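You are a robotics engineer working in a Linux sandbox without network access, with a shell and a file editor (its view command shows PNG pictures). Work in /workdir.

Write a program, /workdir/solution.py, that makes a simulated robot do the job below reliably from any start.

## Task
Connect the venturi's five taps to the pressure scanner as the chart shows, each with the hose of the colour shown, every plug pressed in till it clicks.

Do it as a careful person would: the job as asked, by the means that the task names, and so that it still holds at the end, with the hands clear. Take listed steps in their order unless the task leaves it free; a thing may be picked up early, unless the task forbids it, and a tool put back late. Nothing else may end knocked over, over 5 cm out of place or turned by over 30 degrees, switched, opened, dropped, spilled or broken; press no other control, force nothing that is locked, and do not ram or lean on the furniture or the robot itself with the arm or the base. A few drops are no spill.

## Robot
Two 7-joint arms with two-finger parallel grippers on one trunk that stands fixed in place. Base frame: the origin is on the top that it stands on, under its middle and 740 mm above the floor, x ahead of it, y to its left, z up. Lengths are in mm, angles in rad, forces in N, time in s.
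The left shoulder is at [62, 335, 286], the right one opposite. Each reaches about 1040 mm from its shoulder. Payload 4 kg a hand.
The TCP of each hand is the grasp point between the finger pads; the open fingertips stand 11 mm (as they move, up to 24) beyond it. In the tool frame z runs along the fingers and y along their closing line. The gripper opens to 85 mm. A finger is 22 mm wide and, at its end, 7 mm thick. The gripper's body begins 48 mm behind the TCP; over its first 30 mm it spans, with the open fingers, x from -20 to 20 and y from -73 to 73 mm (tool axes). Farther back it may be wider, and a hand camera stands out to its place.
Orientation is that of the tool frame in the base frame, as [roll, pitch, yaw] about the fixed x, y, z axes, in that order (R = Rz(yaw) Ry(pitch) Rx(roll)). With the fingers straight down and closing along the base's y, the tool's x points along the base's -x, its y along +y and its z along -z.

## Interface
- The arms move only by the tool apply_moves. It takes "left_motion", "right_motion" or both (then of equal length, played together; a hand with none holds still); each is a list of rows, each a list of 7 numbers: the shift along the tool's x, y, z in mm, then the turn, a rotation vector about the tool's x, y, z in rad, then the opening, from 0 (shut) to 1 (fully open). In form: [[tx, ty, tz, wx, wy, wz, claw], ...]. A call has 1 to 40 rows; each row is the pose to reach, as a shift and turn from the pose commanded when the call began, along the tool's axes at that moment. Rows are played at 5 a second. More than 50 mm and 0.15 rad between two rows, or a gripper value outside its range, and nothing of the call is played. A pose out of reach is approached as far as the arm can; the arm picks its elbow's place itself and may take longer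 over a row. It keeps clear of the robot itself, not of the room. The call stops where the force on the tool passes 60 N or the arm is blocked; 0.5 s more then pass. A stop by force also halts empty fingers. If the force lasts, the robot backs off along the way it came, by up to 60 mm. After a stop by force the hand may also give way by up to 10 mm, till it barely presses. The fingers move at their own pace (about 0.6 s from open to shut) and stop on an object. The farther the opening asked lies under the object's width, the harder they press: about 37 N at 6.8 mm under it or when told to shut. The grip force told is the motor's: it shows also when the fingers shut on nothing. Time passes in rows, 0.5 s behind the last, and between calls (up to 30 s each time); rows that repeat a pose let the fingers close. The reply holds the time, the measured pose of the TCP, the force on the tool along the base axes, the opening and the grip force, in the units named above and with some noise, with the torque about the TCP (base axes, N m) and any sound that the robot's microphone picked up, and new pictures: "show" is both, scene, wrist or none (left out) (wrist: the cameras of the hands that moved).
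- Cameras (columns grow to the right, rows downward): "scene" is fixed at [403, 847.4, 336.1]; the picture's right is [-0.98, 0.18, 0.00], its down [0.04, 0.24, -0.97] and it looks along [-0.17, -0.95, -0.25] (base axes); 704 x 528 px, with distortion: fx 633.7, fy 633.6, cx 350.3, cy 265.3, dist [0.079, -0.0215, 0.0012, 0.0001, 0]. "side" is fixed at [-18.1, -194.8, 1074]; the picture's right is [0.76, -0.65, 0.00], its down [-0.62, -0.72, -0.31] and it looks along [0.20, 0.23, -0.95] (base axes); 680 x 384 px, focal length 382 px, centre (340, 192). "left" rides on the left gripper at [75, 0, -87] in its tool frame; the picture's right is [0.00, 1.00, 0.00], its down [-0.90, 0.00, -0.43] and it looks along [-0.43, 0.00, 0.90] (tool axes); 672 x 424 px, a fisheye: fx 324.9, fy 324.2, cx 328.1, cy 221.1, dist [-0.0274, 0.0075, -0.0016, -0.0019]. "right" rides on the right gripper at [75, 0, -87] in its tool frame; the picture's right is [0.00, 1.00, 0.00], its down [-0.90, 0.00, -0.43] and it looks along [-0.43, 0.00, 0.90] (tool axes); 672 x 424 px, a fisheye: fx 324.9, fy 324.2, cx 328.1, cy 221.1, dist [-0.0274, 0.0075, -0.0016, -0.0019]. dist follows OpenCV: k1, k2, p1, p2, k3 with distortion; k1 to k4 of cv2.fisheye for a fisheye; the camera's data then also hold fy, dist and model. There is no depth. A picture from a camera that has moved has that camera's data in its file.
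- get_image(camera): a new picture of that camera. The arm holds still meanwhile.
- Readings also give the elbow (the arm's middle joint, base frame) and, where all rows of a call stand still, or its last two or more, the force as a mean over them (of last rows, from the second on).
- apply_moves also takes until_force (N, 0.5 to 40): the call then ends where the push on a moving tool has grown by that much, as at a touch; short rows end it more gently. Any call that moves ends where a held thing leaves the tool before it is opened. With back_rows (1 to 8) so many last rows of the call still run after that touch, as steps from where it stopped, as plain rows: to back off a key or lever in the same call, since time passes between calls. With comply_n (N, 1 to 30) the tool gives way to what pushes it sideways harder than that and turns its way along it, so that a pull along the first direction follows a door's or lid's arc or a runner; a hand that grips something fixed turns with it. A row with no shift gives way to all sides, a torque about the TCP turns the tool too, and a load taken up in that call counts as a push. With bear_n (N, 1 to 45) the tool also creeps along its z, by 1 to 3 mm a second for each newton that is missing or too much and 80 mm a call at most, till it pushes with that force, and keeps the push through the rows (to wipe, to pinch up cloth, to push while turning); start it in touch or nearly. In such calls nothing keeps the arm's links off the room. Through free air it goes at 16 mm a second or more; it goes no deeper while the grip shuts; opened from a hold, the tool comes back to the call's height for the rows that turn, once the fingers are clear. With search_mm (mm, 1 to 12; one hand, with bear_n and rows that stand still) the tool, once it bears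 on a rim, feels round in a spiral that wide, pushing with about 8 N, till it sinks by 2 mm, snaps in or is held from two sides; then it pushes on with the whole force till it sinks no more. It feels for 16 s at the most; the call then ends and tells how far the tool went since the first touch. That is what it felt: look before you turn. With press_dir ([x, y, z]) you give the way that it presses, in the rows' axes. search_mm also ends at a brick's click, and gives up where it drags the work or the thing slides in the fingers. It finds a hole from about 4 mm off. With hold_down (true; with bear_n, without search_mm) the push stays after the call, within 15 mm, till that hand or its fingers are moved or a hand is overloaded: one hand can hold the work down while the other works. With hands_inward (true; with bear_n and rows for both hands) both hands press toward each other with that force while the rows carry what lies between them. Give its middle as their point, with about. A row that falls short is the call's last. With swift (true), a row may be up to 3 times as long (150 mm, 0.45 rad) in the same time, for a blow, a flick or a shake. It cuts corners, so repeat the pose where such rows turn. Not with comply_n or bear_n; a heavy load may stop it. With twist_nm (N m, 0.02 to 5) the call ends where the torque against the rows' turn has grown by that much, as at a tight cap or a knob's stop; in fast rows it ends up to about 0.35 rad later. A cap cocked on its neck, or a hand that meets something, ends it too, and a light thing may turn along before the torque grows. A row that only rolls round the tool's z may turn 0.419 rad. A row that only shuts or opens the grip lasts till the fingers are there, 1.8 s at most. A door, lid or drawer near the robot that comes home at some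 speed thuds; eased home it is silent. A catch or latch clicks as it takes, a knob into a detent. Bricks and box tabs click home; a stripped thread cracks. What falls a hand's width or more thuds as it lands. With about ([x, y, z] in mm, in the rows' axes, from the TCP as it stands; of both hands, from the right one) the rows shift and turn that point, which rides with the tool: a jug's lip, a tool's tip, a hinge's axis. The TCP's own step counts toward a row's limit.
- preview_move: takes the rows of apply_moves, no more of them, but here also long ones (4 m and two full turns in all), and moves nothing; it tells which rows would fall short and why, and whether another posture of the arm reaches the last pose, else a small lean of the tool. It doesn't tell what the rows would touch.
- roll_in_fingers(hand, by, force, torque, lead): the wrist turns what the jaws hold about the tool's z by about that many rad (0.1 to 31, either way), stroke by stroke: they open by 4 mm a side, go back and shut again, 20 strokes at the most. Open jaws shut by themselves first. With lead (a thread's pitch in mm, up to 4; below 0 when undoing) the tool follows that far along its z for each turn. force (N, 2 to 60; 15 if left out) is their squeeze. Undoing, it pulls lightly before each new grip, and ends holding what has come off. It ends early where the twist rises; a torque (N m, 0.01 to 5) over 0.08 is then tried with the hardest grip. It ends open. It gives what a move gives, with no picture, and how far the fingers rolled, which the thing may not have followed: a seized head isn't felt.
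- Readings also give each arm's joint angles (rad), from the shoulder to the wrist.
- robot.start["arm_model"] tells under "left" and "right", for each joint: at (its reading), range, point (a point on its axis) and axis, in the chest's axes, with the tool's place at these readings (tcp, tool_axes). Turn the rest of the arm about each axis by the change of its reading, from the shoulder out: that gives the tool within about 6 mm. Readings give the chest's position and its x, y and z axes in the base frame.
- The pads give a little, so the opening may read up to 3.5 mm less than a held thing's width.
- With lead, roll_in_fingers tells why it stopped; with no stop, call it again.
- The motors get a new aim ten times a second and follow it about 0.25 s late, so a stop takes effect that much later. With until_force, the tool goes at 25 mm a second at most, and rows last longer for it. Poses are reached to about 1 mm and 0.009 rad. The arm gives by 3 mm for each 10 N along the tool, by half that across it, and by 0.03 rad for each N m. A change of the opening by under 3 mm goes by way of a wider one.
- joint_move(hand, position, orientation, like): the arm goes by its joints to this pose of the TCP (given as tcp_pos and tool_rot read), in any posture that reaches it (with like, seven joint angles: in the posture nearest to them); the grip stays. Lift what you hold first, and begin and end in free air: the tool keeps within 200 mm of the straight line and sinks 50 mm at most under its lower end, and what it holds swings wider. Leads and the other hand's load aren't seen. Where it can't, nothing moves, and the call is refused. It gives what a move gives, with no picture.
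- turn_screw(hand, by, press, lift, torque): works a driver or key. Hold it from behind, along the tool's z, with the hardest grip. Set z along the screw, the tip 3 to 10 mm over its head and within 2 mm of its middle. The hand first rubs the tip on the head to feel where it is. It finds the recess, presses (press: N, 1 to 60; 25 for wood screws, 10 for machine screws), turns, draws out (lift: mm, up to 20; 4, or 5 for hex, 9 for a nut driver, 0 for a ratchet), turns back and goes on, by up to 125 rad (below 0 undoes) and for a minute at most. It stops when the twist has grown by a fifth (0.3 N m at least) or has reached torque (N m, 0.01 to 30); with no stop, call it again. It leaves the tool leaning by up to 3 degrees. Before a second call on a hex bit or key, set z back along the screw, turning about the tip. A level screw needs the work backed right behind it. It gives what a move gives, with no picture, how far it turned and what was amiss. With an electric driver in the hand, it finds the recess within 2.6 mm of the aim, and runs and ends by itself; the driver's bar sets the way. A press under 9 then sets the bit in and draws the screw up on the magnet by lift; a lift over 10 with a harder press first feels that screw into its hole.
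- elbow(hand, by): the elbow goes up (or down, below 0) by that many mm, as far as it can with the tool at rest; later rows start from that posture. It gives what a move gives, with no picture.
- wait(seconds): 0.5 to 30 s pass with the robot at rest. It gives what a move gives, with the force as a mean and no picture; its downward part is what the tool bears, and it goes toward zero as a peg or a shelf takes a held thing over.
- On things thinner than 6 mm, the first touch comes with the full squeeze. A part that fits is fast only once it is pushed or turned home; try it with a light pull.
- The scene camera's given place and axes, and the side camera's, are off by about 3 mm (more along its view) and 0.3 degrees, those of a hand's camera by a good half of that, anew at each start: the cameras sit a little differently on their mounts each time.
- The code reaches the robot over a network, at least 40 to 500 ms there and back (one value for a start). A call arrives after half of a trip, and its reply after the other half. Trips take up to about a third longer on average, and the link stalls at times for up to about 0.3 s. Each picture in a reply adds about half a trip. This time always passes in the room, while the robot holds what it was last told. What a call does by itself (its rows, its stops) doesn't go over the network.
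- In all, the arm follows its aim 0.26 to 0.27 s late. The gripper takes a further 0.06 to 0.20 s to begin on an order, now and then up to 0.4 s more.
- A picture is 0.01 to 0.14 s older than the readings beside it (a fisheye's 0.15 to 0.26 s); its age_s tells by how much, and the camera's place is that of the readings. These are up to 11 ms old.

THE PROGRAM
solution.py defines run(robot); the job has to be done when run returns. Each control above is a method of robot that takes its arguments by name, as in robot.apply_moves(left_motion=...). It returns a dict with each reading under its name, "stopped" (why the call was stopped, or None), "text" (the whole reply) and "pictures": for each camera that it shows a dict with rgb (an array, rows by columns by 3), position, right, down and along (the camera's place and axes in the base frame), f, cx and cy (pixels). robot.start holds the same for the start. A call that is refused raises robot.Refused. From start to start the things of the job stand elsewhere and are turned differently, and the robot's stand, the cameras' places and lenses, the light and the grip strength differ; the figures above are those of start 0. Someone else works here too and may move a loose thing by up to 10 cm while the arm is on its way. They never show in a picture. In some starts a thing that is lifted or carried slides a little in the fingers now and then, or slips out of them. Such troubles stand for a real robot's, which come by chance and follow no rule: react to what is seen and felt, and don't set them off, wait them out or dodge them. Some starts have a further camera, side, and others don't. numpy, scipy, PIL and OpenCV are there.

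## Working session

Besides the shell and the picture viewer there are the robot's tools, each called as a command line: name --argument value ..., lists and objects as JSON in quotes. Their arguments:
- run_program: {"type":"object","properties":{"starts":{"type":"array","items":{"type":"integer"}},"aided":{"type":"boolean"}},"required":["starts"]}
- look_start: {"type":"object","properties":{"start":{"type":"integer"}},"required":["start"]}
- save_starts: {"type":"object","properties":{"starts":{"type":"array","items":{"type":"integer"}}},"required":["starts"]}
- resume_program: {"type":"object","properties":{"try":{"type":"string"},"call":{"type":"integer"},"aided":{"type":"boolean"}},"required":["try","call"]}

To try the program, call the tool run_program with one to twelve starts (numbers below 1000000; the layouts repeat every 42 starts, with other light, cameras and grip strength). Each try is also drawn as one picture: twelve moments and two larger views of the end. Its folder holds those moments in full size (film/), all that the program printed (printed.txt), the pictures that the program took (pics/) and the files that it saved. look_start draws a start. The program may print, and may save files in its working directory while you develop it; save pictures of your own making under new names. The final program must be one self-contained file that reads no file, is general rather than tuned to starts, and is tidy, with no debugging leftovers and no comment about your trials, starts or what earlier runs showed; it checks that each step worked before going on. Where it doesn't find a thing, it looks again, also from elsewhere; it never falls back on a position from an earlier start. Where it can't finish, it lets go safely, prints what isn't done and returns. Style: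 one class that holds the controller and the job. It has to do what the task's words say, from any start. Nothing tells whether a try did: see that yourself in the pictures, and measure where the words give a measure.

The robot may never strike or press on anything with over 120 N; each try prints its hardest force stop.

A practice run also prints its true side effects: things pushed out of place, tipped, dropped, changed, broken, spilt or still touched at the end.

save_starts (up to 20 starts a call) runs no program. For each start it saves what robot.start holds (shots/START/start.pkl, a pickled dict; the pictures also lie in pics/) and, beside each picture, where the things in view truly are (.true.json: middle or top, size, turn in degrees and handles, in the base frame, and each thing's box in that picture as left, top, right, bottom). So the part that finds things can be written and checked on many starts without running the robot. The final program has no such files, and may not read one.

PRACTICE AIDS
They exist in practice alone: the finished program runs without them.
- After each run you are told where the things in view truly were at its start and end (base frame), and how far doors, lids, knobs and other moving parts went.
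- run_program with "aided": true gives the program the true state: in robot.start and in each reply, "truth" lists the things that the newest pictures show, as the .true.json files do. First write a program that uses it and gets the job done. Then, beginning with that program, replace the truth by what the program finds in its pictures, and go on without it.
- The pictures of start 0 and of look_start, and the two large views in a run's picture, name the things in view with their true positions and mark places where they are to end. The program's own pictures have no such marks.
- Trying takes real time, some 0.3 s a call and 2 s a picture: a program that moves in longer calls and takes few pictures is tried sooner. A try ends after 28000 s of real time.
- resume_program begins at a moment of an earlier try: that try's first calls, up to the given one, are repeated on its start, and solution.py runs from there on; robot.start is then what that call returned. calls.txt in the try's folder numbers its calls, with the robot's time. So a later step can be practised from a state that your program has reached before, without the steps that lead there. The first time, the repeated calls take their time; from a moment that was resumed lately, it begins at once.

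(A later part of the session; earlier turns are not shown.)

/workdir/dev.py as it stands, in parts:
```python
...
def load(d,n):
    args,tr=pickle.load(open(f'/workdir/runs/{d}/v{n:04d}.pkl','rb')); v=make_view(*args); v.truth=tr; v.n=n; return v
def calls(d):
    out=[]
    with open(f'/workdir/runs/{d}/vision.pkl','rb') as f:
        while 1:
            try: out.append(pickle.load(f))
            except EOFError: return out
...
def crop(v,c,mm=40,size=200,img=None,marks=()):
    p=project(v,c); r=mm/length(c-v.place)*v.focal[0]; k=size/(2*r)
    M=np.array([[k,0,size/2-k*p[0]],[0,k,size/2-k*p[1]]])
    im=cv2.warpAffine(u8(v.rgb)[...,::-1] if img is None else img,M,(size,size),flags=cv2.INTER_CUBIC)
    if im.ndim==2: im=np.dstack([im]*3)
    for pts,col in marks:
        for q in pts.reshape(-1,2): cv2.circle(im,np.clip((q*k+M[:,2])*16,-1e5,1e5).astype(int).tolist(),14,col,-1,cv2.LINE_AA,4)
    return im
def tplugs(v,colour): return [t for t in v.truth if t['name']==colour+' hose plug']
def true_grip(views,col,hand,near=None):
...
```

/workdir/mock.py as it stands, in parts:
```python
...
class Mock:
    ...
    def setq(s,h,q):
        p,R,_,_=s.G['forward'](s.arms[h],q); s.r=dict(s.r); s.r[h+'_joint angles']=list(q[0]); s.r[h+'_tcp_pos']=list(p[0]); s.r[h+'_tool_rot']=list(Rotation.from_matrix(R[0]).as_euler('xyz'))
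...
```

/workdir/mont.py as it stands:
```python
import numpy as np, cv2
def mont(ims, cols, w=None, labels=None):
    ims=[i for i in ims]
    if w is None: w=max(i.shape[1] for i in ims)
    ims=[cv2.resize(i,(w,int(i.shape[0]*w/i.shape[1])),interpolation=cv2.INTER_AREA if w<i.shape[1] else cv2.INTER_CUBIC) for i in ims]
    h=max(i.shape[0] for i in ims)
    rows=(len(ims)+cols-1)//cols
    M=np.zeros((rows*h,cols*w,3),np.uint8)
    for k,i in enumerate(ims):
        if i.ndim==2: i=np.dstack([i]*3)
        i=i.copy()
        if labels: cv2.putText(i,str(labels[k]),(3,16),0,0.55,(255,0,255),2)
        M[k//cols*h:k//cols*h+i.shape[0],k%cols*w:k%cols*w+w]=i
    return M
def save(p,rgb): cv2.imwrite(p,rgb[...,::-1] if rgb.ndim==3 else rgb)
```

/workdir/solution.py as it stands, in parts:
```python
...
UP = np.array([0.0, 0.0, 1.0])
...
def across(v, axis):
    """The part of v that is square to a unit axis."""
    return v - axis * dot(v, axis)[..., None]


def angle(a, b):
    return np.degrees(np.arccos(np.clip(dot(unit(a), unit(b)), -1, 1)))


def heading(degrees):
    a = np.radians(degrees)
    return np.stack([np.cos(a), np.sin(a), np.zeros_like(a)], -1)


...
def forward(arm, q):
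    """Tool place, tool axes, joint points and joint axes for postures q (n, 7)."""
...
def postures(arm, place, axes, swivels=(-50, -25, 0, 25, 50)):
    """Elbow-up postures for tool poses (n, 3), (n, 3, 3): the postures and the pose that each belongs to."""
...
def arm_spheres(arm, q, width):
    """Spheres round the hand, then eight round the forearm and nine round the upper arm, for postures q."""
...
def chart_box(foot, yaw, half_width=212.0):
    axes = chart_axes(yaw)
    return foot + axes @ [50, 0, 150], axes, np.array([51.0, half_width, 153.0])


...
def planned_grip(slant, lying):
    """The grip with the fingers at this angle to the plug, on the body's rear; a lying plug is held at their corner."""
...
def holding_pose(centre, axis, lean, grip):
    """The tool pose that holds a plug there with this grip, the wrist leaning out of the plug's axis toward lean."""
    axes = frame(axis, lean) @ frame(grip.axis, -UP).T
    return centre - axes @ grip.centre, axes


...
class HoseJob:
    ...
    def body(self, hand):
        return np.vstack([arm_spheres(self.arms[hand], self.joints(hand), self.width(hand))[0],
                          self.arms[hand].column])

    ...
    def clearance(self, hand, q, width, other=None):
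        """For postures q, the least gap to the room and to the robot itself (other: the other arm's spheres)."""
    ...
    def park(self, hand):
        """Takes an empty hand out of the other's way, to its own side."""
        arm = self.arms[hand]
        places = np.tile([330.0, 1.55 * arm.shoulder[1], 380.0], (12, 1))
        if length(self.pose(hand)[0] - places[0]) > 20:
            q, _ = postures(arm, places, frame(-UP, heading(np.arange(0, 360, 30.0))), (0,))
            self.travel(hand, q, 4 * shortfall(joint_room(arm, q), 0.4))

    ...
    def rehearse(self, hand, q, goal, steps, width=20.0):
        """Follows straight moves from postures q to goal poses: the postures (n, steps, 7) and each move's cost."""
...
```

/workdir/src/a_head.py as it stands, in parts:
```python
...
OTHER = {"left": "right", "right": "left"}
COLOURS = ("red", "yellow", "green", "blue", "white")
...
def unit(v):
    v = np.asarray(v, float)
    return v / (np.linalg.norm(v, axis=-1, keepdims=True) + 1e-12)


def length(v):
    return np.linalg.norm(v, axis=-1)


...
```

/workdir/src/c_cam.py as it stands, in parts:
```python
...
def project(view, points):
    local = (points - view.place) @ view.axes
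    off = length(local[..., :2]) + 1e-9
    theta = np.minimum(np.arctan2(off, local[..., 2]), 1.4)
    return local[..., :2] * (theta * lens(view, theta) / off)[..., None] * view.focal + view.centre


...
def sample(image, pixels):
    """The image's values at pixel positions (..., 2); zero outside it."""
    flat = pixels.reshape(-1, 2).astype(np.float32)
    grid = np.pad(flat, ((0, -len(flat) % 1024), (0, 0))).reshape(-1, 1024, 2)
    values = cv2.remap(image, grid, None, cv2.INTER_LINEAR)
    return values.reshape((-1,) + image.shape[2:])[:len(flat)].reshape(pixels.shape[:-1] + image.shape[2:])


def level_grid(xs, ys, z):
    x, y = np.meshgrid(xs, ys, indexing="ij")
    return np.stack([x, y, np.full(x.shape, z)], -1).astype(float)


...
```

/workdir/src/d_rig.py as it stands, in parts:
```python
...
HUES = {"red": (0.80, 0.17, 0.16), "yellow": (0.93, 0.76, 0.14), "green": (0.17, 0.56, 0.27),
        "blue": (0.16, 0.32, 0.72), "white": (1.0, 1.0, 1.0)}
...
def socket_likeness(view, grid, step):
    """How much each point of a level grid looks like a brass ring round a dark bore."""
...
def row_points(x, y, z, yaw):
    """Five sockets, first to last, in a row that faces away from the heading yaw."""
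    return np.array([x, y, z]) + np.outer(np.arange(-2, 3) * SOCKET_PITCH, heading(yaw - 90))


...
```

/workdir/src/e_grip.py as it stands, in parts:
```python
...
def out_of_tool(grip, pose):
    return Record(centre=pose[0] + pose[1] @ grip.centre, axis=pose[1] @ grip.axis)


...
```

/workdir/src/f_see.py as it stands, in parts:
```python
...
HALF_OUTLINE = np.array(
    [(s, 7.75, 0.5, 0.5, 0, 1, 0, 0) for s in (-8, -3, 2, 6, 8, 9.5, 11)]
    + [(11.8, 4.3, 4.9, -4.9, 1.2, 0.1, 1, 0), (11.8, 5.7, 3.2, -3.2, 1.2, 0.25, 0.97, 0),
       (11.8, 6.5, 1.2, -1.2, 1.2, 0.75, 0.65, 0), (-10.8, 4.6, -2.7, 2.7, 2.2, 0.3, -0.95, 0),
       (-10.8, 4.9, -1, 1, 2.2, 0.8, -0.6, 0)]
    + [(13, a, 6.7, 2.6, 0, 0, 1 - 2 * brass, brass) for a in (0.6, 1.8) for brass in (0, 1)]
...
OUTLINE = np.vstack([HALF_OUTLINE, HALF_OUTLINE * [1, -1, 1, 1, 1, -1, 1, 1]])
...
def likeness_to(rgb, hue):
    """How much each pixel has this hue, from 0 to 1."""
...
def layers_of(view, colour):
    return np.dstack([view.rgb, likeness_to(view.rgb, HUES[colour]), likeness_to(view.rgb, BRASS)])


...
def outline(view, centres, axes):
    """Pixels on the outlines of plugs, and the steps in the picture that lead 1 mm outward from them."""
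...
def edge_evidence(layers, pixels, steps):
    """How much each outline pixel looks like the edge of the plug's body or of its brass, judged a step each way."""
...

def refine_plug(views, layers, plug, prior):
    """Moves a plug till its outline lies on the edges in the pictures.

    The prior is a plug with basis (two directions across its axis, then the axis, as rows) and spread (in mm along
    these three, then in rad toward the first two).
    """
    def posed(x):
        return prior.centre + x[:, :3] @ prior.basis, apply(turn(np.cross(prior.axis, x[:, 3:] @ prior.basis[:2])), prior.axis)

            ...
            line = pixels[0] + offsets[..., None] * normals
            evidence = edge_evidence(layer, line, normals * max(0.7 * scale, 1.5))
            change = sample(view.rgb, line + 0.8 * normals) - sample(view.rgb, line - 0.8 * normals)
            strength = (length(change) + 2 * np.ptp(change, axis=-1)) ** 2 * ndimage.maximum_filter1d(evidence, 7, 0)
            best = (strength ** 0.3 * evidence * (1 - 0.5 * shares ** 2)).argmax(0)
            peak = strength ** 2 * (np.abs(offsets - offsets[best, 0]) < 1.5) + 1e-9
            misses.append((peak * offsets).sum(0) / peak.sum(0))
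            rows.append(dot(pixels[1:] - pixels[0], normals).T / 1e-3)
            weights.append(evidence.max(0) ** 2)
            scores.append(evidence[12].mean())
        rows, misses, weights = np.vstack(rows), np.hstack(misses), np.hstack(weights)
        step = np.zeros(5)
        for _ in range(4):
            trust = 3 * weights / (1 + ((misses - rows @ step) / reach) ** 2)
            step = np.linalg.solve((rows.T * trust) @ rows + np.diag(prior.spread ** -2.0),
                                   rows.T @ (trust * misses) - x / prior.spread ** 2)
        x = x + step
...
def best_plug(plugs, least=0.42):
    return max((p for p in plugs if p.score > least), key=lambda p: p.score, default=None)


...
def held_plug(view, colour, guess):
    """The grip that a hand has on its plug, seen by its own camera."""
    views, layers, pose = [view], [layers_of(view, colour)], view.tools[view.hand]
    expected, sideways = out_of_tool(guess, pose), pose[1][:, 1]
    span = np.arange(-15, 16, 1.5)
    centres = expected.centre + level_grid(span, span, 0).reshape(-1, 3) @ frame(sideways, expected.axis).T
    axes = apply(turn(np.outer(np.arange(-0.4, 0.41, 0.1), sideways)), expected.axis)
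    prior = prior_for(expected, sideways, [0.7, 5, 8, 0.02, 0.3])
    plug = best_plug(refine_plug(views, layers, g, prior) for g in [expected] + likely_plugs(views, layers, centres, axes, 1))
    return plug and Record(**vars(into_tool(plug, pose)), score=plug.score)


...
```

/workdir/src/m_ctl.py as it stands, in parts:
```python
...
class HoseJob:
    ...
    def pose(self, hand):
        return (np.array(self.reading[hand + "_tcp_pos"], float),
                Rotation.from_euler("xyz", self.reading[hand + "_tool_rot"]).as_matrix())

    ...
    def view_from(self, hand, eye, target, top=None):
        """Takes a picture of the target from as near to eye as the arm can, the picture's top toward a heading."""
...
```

View /workdir/tmp/a.png

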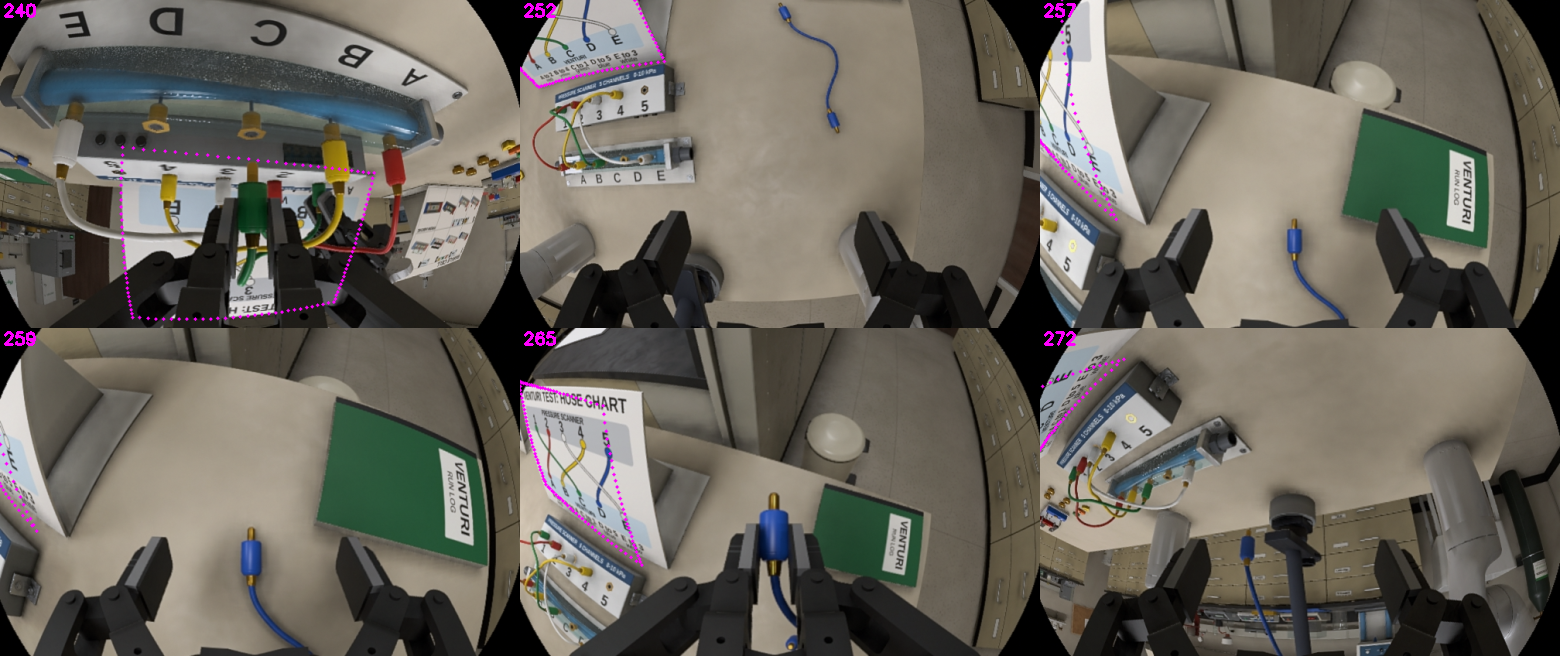

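```bash
cd /workdir && cat > st3.py <<'E'
from dev import *
import collections
S=collections.defaultdict(list); G=collections.defaultdict(list); O=[]
for d in sorted(glob.glob(f'runs/{sys.argv[1]}_start*'),key=lambda s:int(s.split('start')[1])):
    d=d[5:]; prev=None
    for c in calls(d):
        if c[0]=='hanging_plug':
            v=load(d,c[1][0][1]); col=c[1][1]; p=c[2]
            h=v.tools[OTHER[v.hand]]
            ts=[t for t in tplugs(v,col) if length(h[0]-t['centre'])>60]
            if p:
                e=length(p.centre+6*p.axis-ts[0]['centre']) if ts else -1
                S[col].append((p.score,e,d,v.n))
                if prev!='hanging_plug' and e<10: O.append(np.r_[(p.centre-h[0])@h[1],(c[1][2].centre-h[0])@h[1]])
            else: print('none',d,v.n,col,end='; ')
        if c[0]=='held_plug':
            v=load(d,c[1][0][1]); col=c[1][1]; p=c[2]
            try: t=true_grip([v],col,v.hand)
            except IndexError: t=None
            if not p: print('held none',d,v.n,col,end='; ')
            elif t: G[col].append((*(p.centre+6*p.axis-t.raw),np.degrees(np.arctan2(p.axis[0],p.axis[2]))-t.slant,p.score,int(d.split('start')[1]),v.n))
        prev=c[0]
print()
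for col,s in S.items():
    a=np.array([x[:2] for x in s],float); ok=(a[:,1]<10)&(a[:,1]>=0)
    print(col,len(a),'score pct',np.percentile(a[ok,0],[0,5,50]),'err',np.percentile(a[ok,1],[50,90,100]),'bad',[(round(float(x[0]),2),round(x[1]),x[2][9:],x[3]) for x in s if not 0<=x[1]<10][:14])
O=np.array(O); print('offset err pct',np.percentile(O[:,:3]-O[:,3:],[0,5,50,95,100],axis=0))
for col,g in G.items():
    g=np.array(g,float); print(col,len(g),'mean',g[:,:5].mean(0),'sd',g[:,:5].std(0))
pickle.dump(dict(G),open('tmp/G.pkl','wb'))
E
python3 st3.py 011
```

```text
none 011_start4 338 red; none 011_start4 340 red; none 011_start4 342 red; none 011_start4 347 red; none 011_start4 349 red; none 011_start4 351 red; none 011_start4 357 red; none 011_start4 359 red; none 011_start4 361 red; none 011_start4 366 red; none 011_start4 368 red; none 011_start4 370 red; none 011_start4 376 red; none 011_start4 378 red; none 011_start4 380 red; none 011_start5 428 yellow; none 011_start5 436 yellow; none 011_start5 446 yellow; none 011_start5 516 yellow; none 011_start5 528 yellow; 
red 85 score pct [0.6  0.82 0.9 ] err [1.81 5.96 8.81] bad [(0.89, 13, '8', 58), (0.89, 13, '8', 60)]
white 66 score pct [0.51 0.6  0.71] err [2.91 6.3  8.59] bad []
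yellow 114 score pct [0.72 0.74 0.79] err [2.31 7.22 9.83] bad [(0.8, 15, '0', 223), (0.8, 17, '0', 225), (0.73, 14, '4', 167), (0.73, 18, '4', 169), (0.71, 17, '4', 171), (0.75, 11, '5', 159), (0.76, 10, '5', 161), (0.45, 108, '5', 412), (0.48, 175, '5', 414), (0.56, 300, '5', 416), (0.58, 394, '5', 418), (0.59, 471, '5', 420), (0.59, 565, '5', 422), (0.61, 681, '5', 424)]
blue 63 score pct [0.73 0.74 0.85] err [1.66 4.2  8.84] bad [(0.79, 10, '4', 272), (0.76, 11, '9', 204), (0.75, 13, '9', 206), (0.73, 10, '9', 208)]
green 69 score pct [0.6  0.61 0.73] err [2.45 7.28 9.84] bad [(0.75, 14, '3', 304), (0.76, 15, '3', 306), (0.81, 11, '4', 217), (0.8, 12, '4', 219), (0.68, 11, '5', 259), (0.66, 10, '5', 261), (0.67, 21, '7', 224), (0.68, 20, '7', 226), (0.64, 17, '7', 228), (0.65, 18, '7', 230), (0.68, 17, '11', 295)]
offset err pct [[-20.33 -74.78 -21.18]
 [-19.47 -70.8   -8.57]
 [ -9.01 -35.69   2.53]
 [ 42.38  57.92   9.31]
 [154.21  67.14  14.54]]
red 77 mean [-0.14  0.19 -0.05  0.92  0.87] sd [0.44 0.46 0.78 0.92 0.08]
white 64 mean [ 0.9   0.18 -1.83 -0.68  0.67] sd [0.81 0.49 1.26 1.3  0.07]
yellow 78 mean [ 0.02  0.05 -0.4   0.02  0.79] sd [0.52 0.44 0.77 5.15 0.05]
blue 48 mean [-0.01  0.09 -0.23  1.04  0.85] sd [0.5  0.52 0.77 1.07 0.06]
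green 42 mean [-0.34  0.18  0.21  1.23  0.78] sd [0.47 0.51 0.81 1.02 0.11]
```

```bash
cd /workdir && python3 - <<'E'
from dev import *
G=pickle.load(open('tmp/G.pkl','rb'))
g=sorted(G['white'],key=lambda r:-np.hypot(r[0],r[2]))
pick=g[0:24:4]+g[-3:-1]
ims=[];lab=[]
for r in pick:
    d=f'011_start{r[5]}'; v=load(d,r[6])
    c=[c for c in calls(d) if c[0]=='held_plug' and c[1][0][1]==r[6]][0]
    p=out_of_tool(c[2],v.tools[v.hand])
    px,_=outline(v,p.centre[None],p.axis[None])
    ims.append(crop(v,p.centre,32,380,marks=[(px,(0,0,255))])); lab.append(f'{r[5]}/{r[6]} {r[0]:.1f},{r[2]:.1f}')
cv2.imwrite('tmp/a.png',mont(ims,4,380,lab))
E
```

```text
(no output)
```

View /workdir/tmp/a.png

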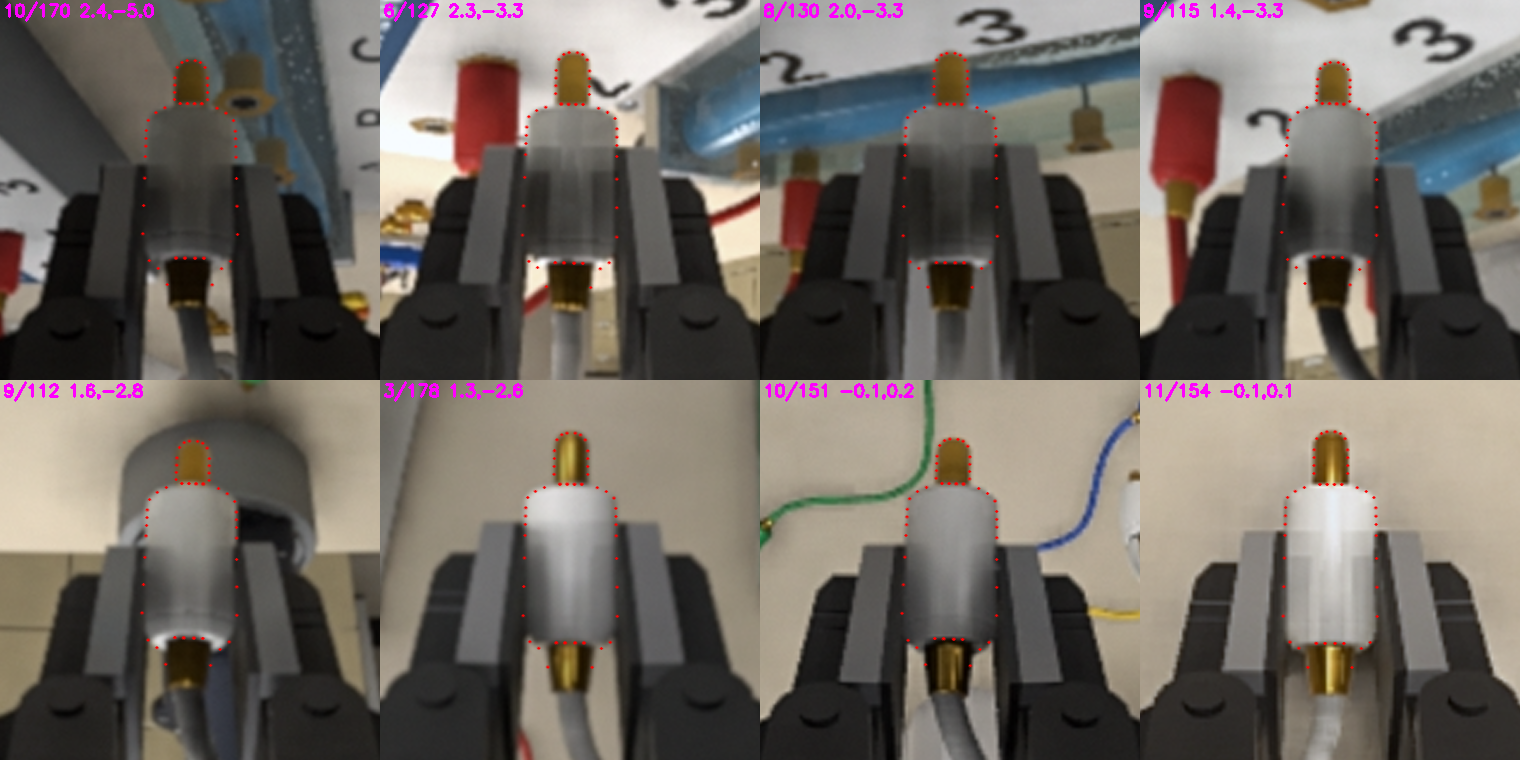

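```bash
cd /workdir && python3 - <<'E'
s=open('src/f_see.py').read()
s=s.replace("def refine_plug(views, layers, plug, prior):","def refine_plug(views, layers, plug, prior, used=1):")
s=s.replace("weights.append(evidence.max(0) ** 2)","weights.append(used * evidence.max(0) ** 2)")
s=s.replace("plug = best_plug(refine_plug(views, layers, g, prior) for","plug = best_plug(refine_plug(views, layers, g, prior, USED) for")
open('tmp/f_try.py','w').write(s)
E
cat > e6.py <<'E'
from dev import *
exec(open('tmp/f_try.py').read())
import os
if not os.path.exists('tmp/held.pkl'):
    D=[]
    for d in sorted(glob.glob('runs/011_start*')):
        d=d[5:]
        for c in calls(d):
            if c[0]=='held_plug':
                v=load(d,c[1][0][1])
                try: t=true_grip([v],c[1][1],v.hand)
                except IndexError: t=None
                if t and 20<t.slant<58: D.append((d,v.n,c[1][1],c[1][2],t))
    pickle.dump(D,open('tmp/held.pkl','wb'))
D=pickle.load(open('tmp/held.pkl','rb'))
col=sys.argv[1]
V=[(load(d,n),g,t) for d,n,c,g,t in D if c==col]
side=np.abs(OUTLINE[:,1])>7
rear=OUTLINE[:,0]==-10.8
for name,USED in (('all',1),('side<4',~(side&(OUTLINE[:,0]<4))),('side<7',~(side&(OUTLINE[:,0]<7))),('side',~side),('side<7+rear',~(side&(OUTLINE[:,0]<7))&~rear),('side+rear',~side&~rear)):
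    E=[]
    for v,g,t in V:
        p=held_plug(v,col,g)
        if not p: continue
        e=p.centre+25*p.axis-(t.centre+25*t.axis); a=np.cross([0,1,0],t.axis)
        E.append((e@a,e[1],e@t.axis,np.degrees(np.arctan2(p.axis[0],p.axis[2]))-t.slant))
    E=np.array(E); print(col,name,len(E),E.mean(0),E.std(0),np.abs(E).max(0))
E
python3 e6.py white; python3 e6.py yellow & python3 e6.py green; wait
```

```text
white all 62 [ 1.68  0.31 -0.83 -0.71] [1.13 0.55 0.71 1.3 ] [4.28 1.78 2.51 4.22]
white side<4 62 [ 1.8   0.31 -0.91 -0.91] [1.14 0.55 0.72 1.27] [4.45 1.78 2.63 4.32]
white side<7 62 [ 1.8   0.31 -0.91 -0.92] [1.14 0.55 0.72 1.28] [4.46 1.78 2.64 4.34]
white side 62 [ 1.75  0.31 -0.88 -0.84] [1.12 0.55 0.72 1.26] [4.56 1.76 2.7  4.28]
white side<7+rear 62 [ 1.86  0.31 -0.96 -1.01] [1.25 0.55 0.79 1.33] [4.49 1.79 2.91 4.4 ]
white side+rear 62 [ 1.8   0.31 -0.92 -0.92] [1.23 0.55 0.77 1.3 ] [4.59 1.78 2.96 4.36]
green all 40 [ 0.13  0.21 -0.05  1.38] [0.67 0.63 0.54 0.77] [2.19 1.45 1.49 3.79]
green side<4 40 [ 0.29  0.21 -0.15  1.12] [0.66 0.63 0.53 0.75] [2.34 1.45 1.35 3.54]
green side<7 40 [ 0.34  0.21 -0.18  1.06] [0.66 0.63 0.52 0.74] [2.41 1.44 1.36 3.44]
green side 40 [ 0.44  0.21 -0.24  0.93] [0.66 0.63 0.51 0.72] [2.61 1.46 1.44 3.19]
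green side<7+rear 40 [ 0.6   0.2  -0.36  0.51] [0.59 0.63 0.5  0.73] [2.17 1.44 1.35 2.86]
green side+rear 40 [ 0.76  0.21 -0.47  0.27] [0.61 0.63 0.48 0.71] [2.47 1.45 1.36 2.44]
yellow all 66 [ 0.34  0.01 -0.35 -0.02] [1.69 0.54 0.82 5.59] [11.98  1.33  5.49 44.49]
yellow side<4 66 [ 0.56  0.01 -0.47 -0.31] [1.53 0.55 0.89 5.6 ] [10.27  1.33  6.23 44.9 ]
yellow side<7 66 [ 0.63  0.01 -0.5  -0.34] [1.5  0.55 0.9  5.63] [ 9.78  1.33  6.44 45.  ]
yellow side 66 [ 0.94  0.05 -0.42  0.55] [1.21 0.59 0.51 1.89] [ 8.38  1.72  1.59 12.79]
yellow side<7+rear 66 [ 0.61  0.01 -0.65 -0.96] [2.35 0.54 1.23 8.13] [11.04  1.33  7.03 46.56]
yellow side+rear 66 [ 0.83  0.05 -0.6  -0.41] [1.98 0.59 0.87 5.69] [12.09  1.74  5.6  44.57]
```

```bash
cd /workdir && cat > e7.py <<'E'
from dev import *
D=pickle.load(open('tmp/held.pkl','rb'))
R={}
for col in COLOURS:
    M=[];W=[]
    for d,n,c,g,t in D:
        if c!=col: continue
        view=load(d,n); layer=layers_of(view,col); p=out_of_tool(t,view.tools[view.hand])
        f=held_plug(view,col,g); f=out_of_tool(f,view.tools[view.hand])
        # true depth and slant, fitted bearing
        cen=view.place+unit(f.centre+10*f.axis-view.place)*length(p.centre+10*p.axis-view.place)-10*p.axis
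        pixels,steps=outline(view,cen[None],p.axis[None]); shares=np.linspace(-1,1,25)[:,None]; reach=1.2
        normals, scale = unit(steps[0]), length(steps[0]).mean()
        offsets = shares * max(reach * scale, 1.5)
        line = pixels[0] + offsets[..., None] * normals
        evidence = edge_evidence(layer, line, normals * max(0.7 * scale, 1.5))
        change = sample(view.rgb, line + 0.8 * normals) - sample(view.rgb, line - 0.8 * normals)
        strength = (length(change) + 2 * np.ptp(change, axis=-1)) ** 2 * ndimage.maximum_filter1d(evidence, 7, 0)
        best = (strength ** 0.3 * evidence * (1 - 0.5 * shares ** 2)).argmax(0)
        peak = strength ** 2 * (np.abs(offsets - offsets[best, 0]) < 1.5) + 1e-9
        M+=list(((peak * offsets).sum(0) / peak.sum(0)).reshape(2,-1)); W+=list((evidence.max(0)**2).reshape(2,-1))
    M=np.array(M);W=np.array(W)+1e-9; m=(M*W).sum(0)/W.sum(0); R[col]=np.c_[m,np.sqrt(((M-m)**2*W).sum(0)/W.sum(0)),W.mean(0)]
print(COLOURS)
for i,o in enumerate(HALF_OUTLINE): print(f'{o[0]:6.1f} {o[1]:4.1f} {int(o[7])}',*[' |%5.2f %4.2f %4.2f'%tuple(R[c][i]) for c in COLOURS])
E
python3 e7.py
```

```text
('red', 'yellow', 'green', 'blue', 'white')
  -8.0  7.8 0  |-0.15 0.83 0.71  |-0.02 0.84 0.65  |-0.50 0.77 0.71  |-0.25 0.80 0.71  |-0.69 0.80 0.23
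  -3.0  7.8 0  |-0.22 0.81 0.74  |-0.13 0.77 0.71  |-0.36 0.76 0.70  |-0.17 0.80 0.74  |-0.79 0.80 0.21
   2.0  7.8 0  |-0.54 0.59 0.76  |-0.35 0.58 0.76  |-0.63 0.61 0.67  |-0.62 0.53 0.75  |-0.49 0.84 0.35
   6.0  7.8 0  |-0.22 0.40 0.76  |-0.06 0.51 0.76  |-0.48 0.45 0.59  |-0.38 0.41 0.73  | 0.06 0.64 0.41
   8.0  7.8 0  |-0.08 0.28 0.77  | 0.09 0.38 0.75  |-0.23 0.35 0.58  |-0.17 0.32 0.72  | 0.42 0.67 0.28
   9.5  7.8 0  |-0.04 0.23 0.76  | 0.11 0.30 0.74  |-0.21 0.30 0.57  |-0.14 0.28 0.70  | 0.66 0.62 0.29
  11.0  7.8 0  |-0.05 0.24 0.76  | 0.12 0.28 0.74  |-0.23 0.33 0.56  |-0.15 0.31 0.69  | 0.64 0.62 0.29
  11.8  4.3 0  | 0.04 0.25 0.79  | 0.14 0.38 0.76  |-0.02 0.25 0.63  |-0.00 0.32 0.76  | 0.59 0.57 0.26
  11.8  5.7 0  | 0.20 0.29 0.78  | 0.28 0.39 0.73  | 0.10 0.28 0.59  | 0.15 0.38 0.72  | 0.75 0.55 0.27
  11.8  6.5 0  |-0.01 0.23 0.74  | 0.14 0.28 0.72  |-0.22 0.33 0.55  |-0.10 0.33 0.67  | 0.76 0.59 0.27
 -10.8  4.6 0  | 0.10 0.54 0.69  | 0.39 0.70 0.63  |-0.30 0.88 0.66  |-0.20 0.76 0.72  | 0.28 1.07 0.34
 -10.8  4.9 0  |-0.37 0.69 0.74  |-0.16 0.74 0.60  |-0.49 0.63 0.75  |-0.37 0.64 0.79  | 1.18 1.01 0.48
  13.0  0.6 0  |-0.04 0.23 0.69  | 0.24 0.69 0.19  |-0.24 0.25 0.57  |-0.03 0.26 0.81  | 0.38 0.45 0.61
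  13.0  0.6 1  |-0.05 0.21 0.69  | 0.22 1.02 0.16  |-0.16 0.26 0.78  |-0.27 0.25 0.84  |-0.59 0.47 0.70
  13.0  1.8 0  |-0.20 0.27 0.73  | 0.07 0.71 0.21  |-0.34 0.26 0.64  |-0.15 0.30 0.84  | 0.23 0.39 0.62
  13.0  1.8 1  | 0.09 0.25 0.71  | 0.09 0.57 0.16  |-0.03 0.25 0.80  |-0.17 0.30 0.85  |-0.41 0.44 0.73
 -13.0  0.8 0  | 0.55 0.70 0.76  | 0.52 0.64 0.32  | 0.36 0.37 0.73  | 0.58 0.43 0.82  | 0.47 0.53 0.74
 -13.0  0.8 1  |-0.64 0.64 0.65  |-0.44 0.74 0.20  |-0.64 0.36 0.81  |-1.00 0.47 0.72  |-0.57 0.57 0.72
 -13.0  2.2 0  | 0.71 0.65 0.72  | 0.80 0.63 0.34  | 0.56 0.49 0.77  | 0.82 0.51 0.84  | 0.81 0.61 0.76
 -13.0  2.2 1  |-0.79 0.59 0.59  |-0.72 0.67 0.21  |-0.88 0.52 0.77  |-1.22 0.48 0.66  |-0.87 0.63 0.74
  17.5  3.0 1  |-0.07 0.33 0.68  |-0.07 0.42 0.71  |-0.06 0.32 0.71  |-0.07 0.32 0.69  |-0.03 0.43 0.72
  19.0  3.0 1  |-0.12 0.37 0.73  |-0.09 0.42 0.70  |-0.12 0.33 0.73  |-0.10 0.35 0.74  |-0.07 0.47 0.73
  20.5  3.0 1  |-0.13 0.42 0.73  |-0.13 0.47 0.69  |-0.12 0.37 0.73  |-0.11 0.40 0.73  |-0.09 0.51 0.73
  22.0  3.0 1  |-0.16 0.50 0.73  |-0.11 0.50 0.70  |-0.17 0.39 0.72  |-0.13 0.44 0.72  |-0.12 0.56 0.73
  22.9  0.5 1  | 0.16 0.29 0.73  | 0.28 0.28 0.70  | 0.20 0.25 0.73  | 0.15 0.30 0.73  | 0.31 0.32 0.73
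  22.8  0.6 1  | 0.07 0.36 0.73  | 0.10 0.34 0.70  | 0.08 0.29 0.73  | 0.06 0.35 0.73  | 0.17 0.42 0.73
  22.6  0.6 1  |-0.00 0.44 0.73  | 0.02 0.44 0.69  |-0.04 0.35 0.72  |-0.01 0.41 0.72  | 0.08 0.55 0.72
 -16.5  3.6 1  |-0.11 0.94 0.66  |-0.02 1.09 0.67  |-0.07 0.87 0.71  |-0.12 0.95 0.67  |-0.10 1.25 0.70
```

```bash
cd /workdir && cat mock.py; cat > t7.py <<'E'
import sys,pickle
exec(open('solution.py').read())
from mock import *
SAVE=False
m=Mock(globals(),0); j=HoseJob(m); m.start['text']=m.r['text']=''; m.start['stopped']=m.r['stopped']=None
j.boxes=[chart_box(np.array([436.,216,0]),4)]
j.park('left')
place,axes=holding_pose(np.array([205,265,63.]),-UP,heading(240.),planned_grip(36,False))
q,_=postures(j.arms['right'],np.array([[180,215,250.]]),axes[None],range(-60,61,15))
for k in q:
    print(k,j.clearance('right',k[None],85,j.body('left')),forward(j.arms['right'],k[None])[2][0,3])
args=pickle.load(open('runs/011_start0/v0239.pkl','rb'))[0]; print(args[1],'true elbow',args[5][-10-10])
print(j.arms['right'].low,j.arms['right'].high)
E
python3 t7.py | tail -25
```

```text
import pickle,json,numpy as np
from scipy.spatial.transform import Rotation
class Mock:
    class Refused(Exception): pass
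    def __init__(s,G,i):
        s.G=G; s.start=pickle.load(open(f'/workdir/shots/{i}/start.pkl','rb')); s.r=dict(s.start)
        T={}
        for c in s.start['pictures']:
            for t in json.load(open(f'/workdir/shots/{i}/pics/000_{c}.true.json'))['things']: T[(t['name'],tuple(t['centre']))]=t
        s.start['truth']=s.r['truth']=list(T.values())
        s.arms={h:G['arm_from_model'](s.start['arm_model'][h],np.array(s.start['chest position']),np.array(s.start['chest axes'])) for h in('left','right')}
    def setq(s,h,q):
        p,R,_,_=s.G['forward'](s.arms[h],q); s.r=dict(s.r); s.r[h+'_joint angles']=list(q[0]); s.r[h+'_tcp_pos']=list(p[0]); s.r[h+'_tool_rot']=list(Rotation.from_matrix(R[0]).as_euler('xyz'))
    def joint_move(s,hand,position,orientation,like):
        s.r['clock']+=1+abs(np.array(like)-s.r[hand+'_joint angles']).max()/0.6; s.setq(hand,np.array([like])); return s.r
    def apply_moves(s,**kw):
        for h in('left','right'):
            if h+'_motion' in kw:
                q=np.array([s.r[h+'_joint angles']]); p,R,_,_=s.G['forward'](s.arms[h],q)
                for row in kw[h+'_motion']:
                    q,m=s.G['follow'](s.arms[h],q,p[0]+R[0]@row[:3],R[0]@s.G['turn'](row[3:6]),4)
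                    if s.G['joint_room'](s.arms[h],q)[0]<0 or m[0]>2: print('MOCK LIMIT',h,q.round(2),m)
                s.setq(h,q); s.r[h+'_grip_width']=max(16,85*row[6])
        return s.r
    def wait(s,seconds): return s.r
    def get_image(s,camera): return dict(text='',pictures={camera:s.start['pictures'][camera]},truth=s.r['truth'])
[ 2.42  0.83  1.62  1.9   1.92 -0.85  0.65] [-11.8] [-168.6 -111.2  563.8]
[ 2.39  0.66  1.4   1.9   2.14 -0.63  0.5 ] [20.94] [-123.74 -143.28  615.58]
[ 2.28  0.49  1.11  1.9   2.51 -0.45  0.19] [20.94] [ -65.16 -169.18  654.3 ]
[ 1.49  0.32 -0.    1.87 -2.51 -0.44 -0.96] [20.94] [  75.42 -196.76  684.78]
[ 1.02  0.4  -0.64  1.86 -2.11 -0.62 -1.28] [20.94] [ 150.23 -196.82  674.75]
[ 0.77  0.55 -1.06  1.85 -1.87 -0.84 -1.43] [20.94] [ 219.94 -187.22  648.  ]
[ 0.67  0.71 -1.33  1.85 -1.71 -1.06 -1.5 ] [20.94] [ 278.12 -169.4   607.96]
[ 0.65  0.89 -1.54  1.85 -1.59 -1.29 -1.53] [20.94] [ 323.07 -144.55  556.99]
[-0.8  -0.85 -1.56  1.85 -1.24  0.86 -2.48] [-13.52] [-170.76 -109.17  560.47]
[-0.84 -0.67 -1.78  1.85 -1.02  0.64 -2.62] [20.94] [-128.65 -140.45  611.31]
[-0.96 -0.51 -2.09  1.85 -0.66  0.46 -2.9 ] [20.94] [ -71.42 -166.87  651.32]
[-1.26 -0.37 -2.54  1.86 -0.04  0.37  2.84] [20.94] [  -4.97 -185.61  676.23]
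[-2.2  -0.38  2.49  1.89  1.02  0.58  1.91] [20.94] [ 134.59 -197.47  678.61]
[-2.45 -0.52  2.06  1.9   1.26  0.79  1.73] [20.94] [ 207.08 -189.72  654.62]
[-2.55 -0.69  1.78  1.9   1.42  1.04  1.65] [20.94] [ 271.62 -171.97  613.69]
[-2.56 -0.88  1.57  1.9   1.55  1.28  1.62] [20.94] [ 320.92 -146.15  560.25]
[-0.8  -0.85 -1.56  1.85  1.9  -0.86  0.66] [-13.83] [-170.89 -109.    560.22]
[-0.84 -0.67 -1.78  1.85  2.12 -0.65  0.52] [20.94] [-128.99 -140.22  610.98]
[-0.96 -0.51 -2.08  1.85  2.49 -0.46  0.24] [20.94] [ -71.9  -166.66  651.06]
[-2.19 -0.38  2.49  1.89 -2.12 -0.58 -1.23] [20.94] [ 134.27 -197.45  678.67]
[-2.45 -0.52  2.06  1.9  -1.88 -0.79 -1.41] [20.94] [ 206.8  -189.73  654.74]
[-2.55 -0.69  1.78  1.9  -1.72 -1.04 -1.49] [20.94] [ 271.46 -172.    613.8 ]
[-2.56 -0.88  1.57  1.9  -1.6  -1.28 -1.53] [20.94] [ 320.85 -146.15  560.3 ]
left true elbow [238.38 -86.5  579.46  62.  ]
[-3.05 -2.2  -3.05  0.03 -3.05 -2.04 -3.05] [3.05 2.2  3.05 2.53 3.05 2.04 3.05]
```

```bash
cd /workdir && cat >> t7.py <<'E'
print('----')
import time
for k in (2,3,4,5,6,13,14,20):
    m.setq('right',q[k][None]); j.reading=m.r; j.aim['right']=j.pose('right'); t=time.time()
    try: j.view_from('right',np.array([290,-170,440]),[290,-170,0]); print(k,'ok',time.time()-t)
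    except RuntimeError as e: print(k,e,time.time()-t)
E
python3 t7.py | sed -n '/----/,$p'
```

```text
----
#2 5s joint r [279.4  71.  264.9] F[0. 0. 1.] w85.1   
#3 7s joint r [ 308.1 -124.   337. ] F[0. 0. 1.] w85.1   
#4 7s wait   
2 ok 0.3738718032836914
#6 8s joint r [314.3  25.8 349.3] F[0. 0. 1.] w85.1   
#7 10s joint r [ 331.3 -197.6  336.5] F[0. 0. 1.] w85.1   
#8 10s wait   
3 ok 0.23292303085327148
#10 13s joint r [316.3 -13.3 333. ] F[0. 0. 1.] w85.1   
#11 16s joint r [ 263.2 -212.9  336.8] F[0. 0. 1.] w85.1   
#12 16s wait   
4 ok 0.2224593162536621
#14 18s joint r [383.5 -68.3 267.5] F[0. 0. 1.] w85.1   
#15 20s joint r [ 325.1 -201.3  339.1] F[0. 0. 1.] w85.1   
#16 20s wait   
5 ok 0.21505379676818848
#18 22s joint r [ 327.8 -139.2  336.6] F[0. 0. 1.] w85.1   
#19 22s wait   
6 ok 0.21558451652526855
#21 25s joint r [308.5  54.  271.3] F[0. 0. 1.] w85.1   
#22 27s joint r [ 294.1 -119.7  335.5] F[0. 0. 1.] w85.1   
#23 27s wait   
13 ok 0.21121859550476074
#25 29s joint r [332.5  38.1 276.1] F[0. 0. 1.] w85.1   
#26 31s joint r [ 308.4 -123.7  336.5] F[0. 0. 1.] w85.1   
#27 31s wait   
14 ok 0.24845194816589355
#29 33s joint r [312.5  11.  339. ] F[0. 0. 1.] w85.1   
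#30 35s joint r [ 311.6 -214.9  336.5] F[0. 0. 1.] w85.1   
#31 35s wait   
20 ok 0.27188730239868164
```

```bash
cd /workdir && cat > t7.py <<'E'
import sys,pickle,time
exec(open('solution.py').read())
from mock import *
SAVE=False
m=Mock(globals(),0); j=HoseJob(m); m.start['text']=m.r['text']=''; m.start['stopped']=m.r['stopped']=None
j.boxes=[chart_box(np.array([436.,216,0]),4)]
j.park('left'); arm=j.arms['right']
args=pickle.load(open('runs/011_start0/v0239.pkl','rb'))[0]; place,axes,_=args[4]['right']; elbow=args[5][-20,:3]
q,_=postures(arm,place[None],axes[None],range(-90,91,3))
e=length(forward(arm,q)[2][:,3]-elbow); q=q[e<12]; print(q,e[e<12])
q=j.rehearse('right',q,(np.array([180,215,250.]),axes),8)[0][:,-1]
print(q,j.clearance('right',q,85,j.body('left')))
for k in range(len(q)):
    m.setq('right',q[k][None]); j.reading=m.r; j.aim['right']=j.pose('right'); t=time.time()
    try: j.view_from('right',np.array([290,-170,440]),[290,-170,0]); print(k,'ok',time.time()-t)
    except RuntimeError as e: print(k,e,time.time()-t)
E
python3 t7.py | grep -v '^#'
```

```text
[[ 0.96  0.81 -0.76  1.89  1.77  0.73  1.29]
 [ 0.96  0.81 -0.76  1.9  -1.37 -0.73 -1.85]
 [-2.23 -0.79  2.38  1.93  1.81  0.69  1.28]
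 [-2.26 -0.82  2.32  1.93  1.82  0.74  1.3 ]
 [-2.23 -0.79  2.38  1.94 -1.33 -0.69 -1.86]
 [-2.26 -0.82  2.32  1.94 -1.32 -0.74 -1.85]] [ 1.55  1.48 11.98  3.59 11.93  3.64]
[[ 0.81  0.5  -0.97  1.87  1.27  0.77  1.71]
 [ 0.81  0.5  -0.97  1.88 -1.87 -0.77 -1.44]
 [-2.4  -0.47  2.15  1.92  1.26  0.72  1.73]
 [-2.44 -0.5   2.09  1.92  1.3   0.76  1.71]
 [-2.4  -0.47  2.16  1.92 -1.88 -0.72 -1.41]
 [-2.44 -0.5   2.09  1.92 -1.84 -0.76 -1.43]] [21.93 21.93 21.93 21.93 21.93 21.93]
0 ok 0.40616679191589355
1 ok 0.2861354351043701
2 no clear way for the right arm 11.979249477386475
3 no clear way for the right arm 11.766188859939575
4 no clear way for the right arm 12.604676246643066
5 no clear way for the right arm 12.995914220809937
```

```bash
cd /workdir && cat > t8.py <<'E'
import sys,pickle,time,re,glob,ast
exec(open('solution.py').read())
from mock import *
for d in sorted(glob.glob(f'runs/{sys.argv[1]}_start*')):
    i=int(d.split('start')[1]); m=Mock(globals(),i%42 if i%42<28 else 0); j=HoseJob(m)
    for l in open(d+'/log.txt'):
        if l.startswith('REFUSED joint'):
            a,b,o=[np.array(ast.literal_eval(x)) for x in re.findall(r'\[.*?\]',l)]; h=l.split()[-1]
            q=np.linspace(a,b,21); p,R,_,_=forward(j.arms[h],q)
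            oth=arm_spheres(j.arms[OTHER[h]],o[None],85)[0]
            print(i,h[0],a[4:],b[4:],p[0].round(),p[-1].round(),'sink %.0f'%(min(p[0,2],p[-1,2])-p[:,2].min()),'dev %.0f'%length(across(p-p[0],unit(p[-1]-p[0]))).max(),'tilt',angle(R[[0,10,20],:,2],-UP).round(),'gap %.0f'%j.clearance(h,q,20,oth).min())
E
python3 t8.py 011
```

```text
10 l [-1.7  -0.74  0.07] [-1.33  0.25 -0.76] [ 370. -265.  359.] [ 346. -336.  434.] sink 0 dev 23 tilt [57. 65. 67.] gap 43
10 l [-1.24 -0.26  0.01] [-0.81  0.54 -0.03] [ 426. -308.  447.] [ 374. -265.  401.] sink 0 dev 19 tilt [70. 66. 55.] gap 80
10 l [-1.24 -0.26  0.01] [-0.79  0.53 -0.3 ] [ 426. -308.  447.] [ 450. -309.  435.] sink 0 dev 29 tilt [70. 69. 60.] gap 87
12 l [-1.51 -0.58  0.41] [-1.16  0.25 -0.42] [ 502. -312.  388.] [ 444. -343.  412.] sink 0 dev 27 tilt [65. 69. 67.] gap 93
12 l [-1.51 -0.58  0.41] [-1.22  0.25  0.54] [ 502. -312.  388.] [ 486. -286.  428.] sink 0 dev 24 tilt [65. 69. 67.] gap 109
12 l [-1.51 -0.58  0.41] [-1.03  0.31  0.43] [ 502. -312.  388.] [ 536. -169.  419.] sink 0 dev 40 tilt [65. 69. 62.] gap 109
4 l [0.1  1.42 0.61] [ 0.3   1.48 -0.46] [370. -17. 512.] [367. 131. 351.] sink 0 dev 37 tilt [26. 19.  0.] gap 160
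5 r [-0.01  1.43  2.11] [0.33 1.13 2.35] [331. -17. 336.] [ 412. -111.  416.] sink 0 dev 5 tilt [ 1. 14. 28.] gap -31
5 r [-0.01  1.43  2.11] [0.21 1.84 1.47] [331. -17. 336.] [ 354. -153.  362.] sink 0 dev 8 tilt [ 1. 13. 26.] gap -29
5 r [-0.01  1.43  2.11] [0.18 1.56 1.75] [331. -17. 336.] [ 435. -109.  444.] sink 0 dev 9 tilt [ 1.  6. 13.] gap -32
5 r [-0.01  1.43  2.11] [0.25 1.19 2.26] [331. -17. 336.] [ 492. -281.  348.] sink 1 dev 28 tilt [ 1. 11. 20.] gap -32
5 r [-0.01  1.44  2.11] [-0.33  1.53  2.23] [332. -16. 342.] [241. -90. 323.] sink 0 dev 10 tilt [ 1. 12. 24.] gap -29
7 l [-1.09 -0.28  0.45] [-0.16  0.69 -0.22] [ 460. -221.  434.] [478. -59. 334.] sink 0 dev 22 tilt [69. 58. 33.] gap 71
8 r [1.   0.25 1.35] [ 1.81 -0.66  0.4 ] [440. 294. 343.] [236. 349. 340.] sink 0 dev 57 tilt [56. 64. 52.] gap 40
8 r [1.   0.25 1.35] [ 1.54 -0.38  0.69] [440. 294. 343.] [367. 345. 360.] sink 0 dev 25 tilt [56. 63. 61.] gap 60
8 r [1.   0.25 1.35] [ 1.81 -0.69  0.36] [440. 294. 343.] [313. 310. 335.] sink 0 dev 51 tilt [56. 63. 50.] gap 60
8 l [-1.15 -0.24  0.41] [-0.41  0.81 -0.17] [ 501. -239.  425.] [ 503. -110.  334.] sink 0 dev 13 tilt [68. 60. 37.] gap 53
```

```bash
cd /workdir && cat > e8.py <<'E'
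from dev import *
import re
chart=dict(zip(COLOURS,[(0,1),(1,3),(2,0),(3,4),(4,2)]))
def f(v,s,col):
    span = np.arange(-30, 31) * 0.5
    e=socket_likeness(v, level_grid(s[0] + span, s[1] + span, s[2]), 0.5)[27:34,27:34].max()
    side=unit(np.cross(UP,v.place-s))
    pts=s+np.array([h*UP+a*side for h in (6,11,16,21) for a in (-5.5,0,5.5)])
    px=project(v,pts)
    c=likeness_to(sample(v.rgb,px),HUES[col]).mean()
    return e,c,sample(v.open,px).mean()
E={0:[],1:[]}
for d in sorted(glob.glob('runs/011_start*')):
    log=open(d+'/log.txt').read(); d=d[5:]
    rows=[c for c in calls(d) if c[0]=='adjust_rows'][0][2][0]; T,P=(row_points(*r) for r in rows)
    for b in log.split('>> inspect')[1:]:
        ns=[int(n)+1 for n in re.findall(r'#(\d+) \d+s wait',b.split('>>')[0])]
        if len(ns)<3: continue
        V=[load(d,n) for n in ns]
        for col,(a,k) in chart.items():
            for w,s in (('tap',T[a]),('port',P[k])):
                inn=any(length(t['centre']-s-7*UP)<4 for v in V for t in tplugs(v,col))
                r=np.array([f(v,s,col) for v in V]); E[int(inn)].append((d[9:],col,w,r))
for inn in (0,1):
    print('plugged' if inn else 'empty')
    for col in COLOURS:
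        for w in ('tap','port'):
            R=np.array([r for d,c,ww,r in E[inn] if c==col and ww==w])
            if len(R): print(col,w,len(R),'empty min',R[:,:,0].min(0),'max',R[:,:,0].max(0),'colour min',R[:,:,1].min(0),'max',R[:,:,1].max(0),'open',R[:,:,2].min(0))
E
python3 e8.py
```

```text
empty
red tap 2 empty min [0.04 0.37 0.22] max [0.06 0.38 0.25] colour min [0. 0. 0.] max [0. 0. 0.] open [1. 1. 1.]
red port 2 empty min [0.24 0.23 0.17] max [0.25 0.25 0.18] colour min [0. 0. 0.] max [0. 0. 0.] open [1. 1. 1.]
yellow tap 1 empty min [0.21 0.47 0.52] max [0.21 0.47 0.52] colour min [0.09 0.36 0.23] max [0.09 0.36 0.23] open [1. 1. 1.]
yellow port 1 empty min [0.37 0.43 0.13] max [0.37 0.43 0.13] colour min [0.04 0.13 0.  ] max [0.04 0.13 0.  ] open [1. 1. 1.]
plugged
red tap 8 empty min [0. 0. 0.] max [0.15 0.04 0.02] colour min [0.34 0.85 0.78] max [1.   1.   0.92] open [1. 1. 1.]
red port 8 empty min [0. 0. 0.] max [0.11 0.03 0.07] colour min [0.77 0.65 0.33] max [1.   0.94 0.94] open [1. 1. 1.]
yellow tap 9 empty min [0. 0. 0.] max [0.19 0.18 0.06] colour min [0.57 0.98 1.  ] max [1. 1. 1.] open [1. 1. 1.]
yellow port 9 empty min [0. 0. 0.] max [0.05 0.08 0.14] colour min [0.98 0.66 0.52] max [1. 1. 1.] open [1. 1. 1.]
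green tap 10 empty min [0.04 0.06 0.  ] max [0.1  0.12 0.09] colour min [0.66 0.46 0.31] max [0.96 0.69 0.95] open [1. 1. 1.]
green port 10 empty min [0.04 0.   0.  ] max [0.12 0.07 0.08] colour min [0.18 0.64 0.69] max [0.85 0.89 0.85] open [1. 1. 1.]
blue tap 10 empty min [0.   0.03 0.  ] max [0.05 0.08 0.  ] colour min [0.47 0.57 0.92] max [0.99 0.86 1.  ] open [1. 1. 1.]
blue port 10 empty min [0.03 0.   0.  ] max [0.06 0.   0.04] colour min [0.57 0.91 0.72] max [0.86 0.98 0.99] open [1. 1. 1.]
white tap 10 empty min [0. 0. 0.] max [0.02 0.01 0.01] colour min [0.79 0.83 0.54] max [0.98 0.93 1.  ] open [1. 1. 1.]
white port 10 empty min [0. 0. 0.] max [0.11 0.15 0.03] colour min [0.29 0.19 0.42] max [0.92 1.   1.  ] open [1. 1. 1.]
```

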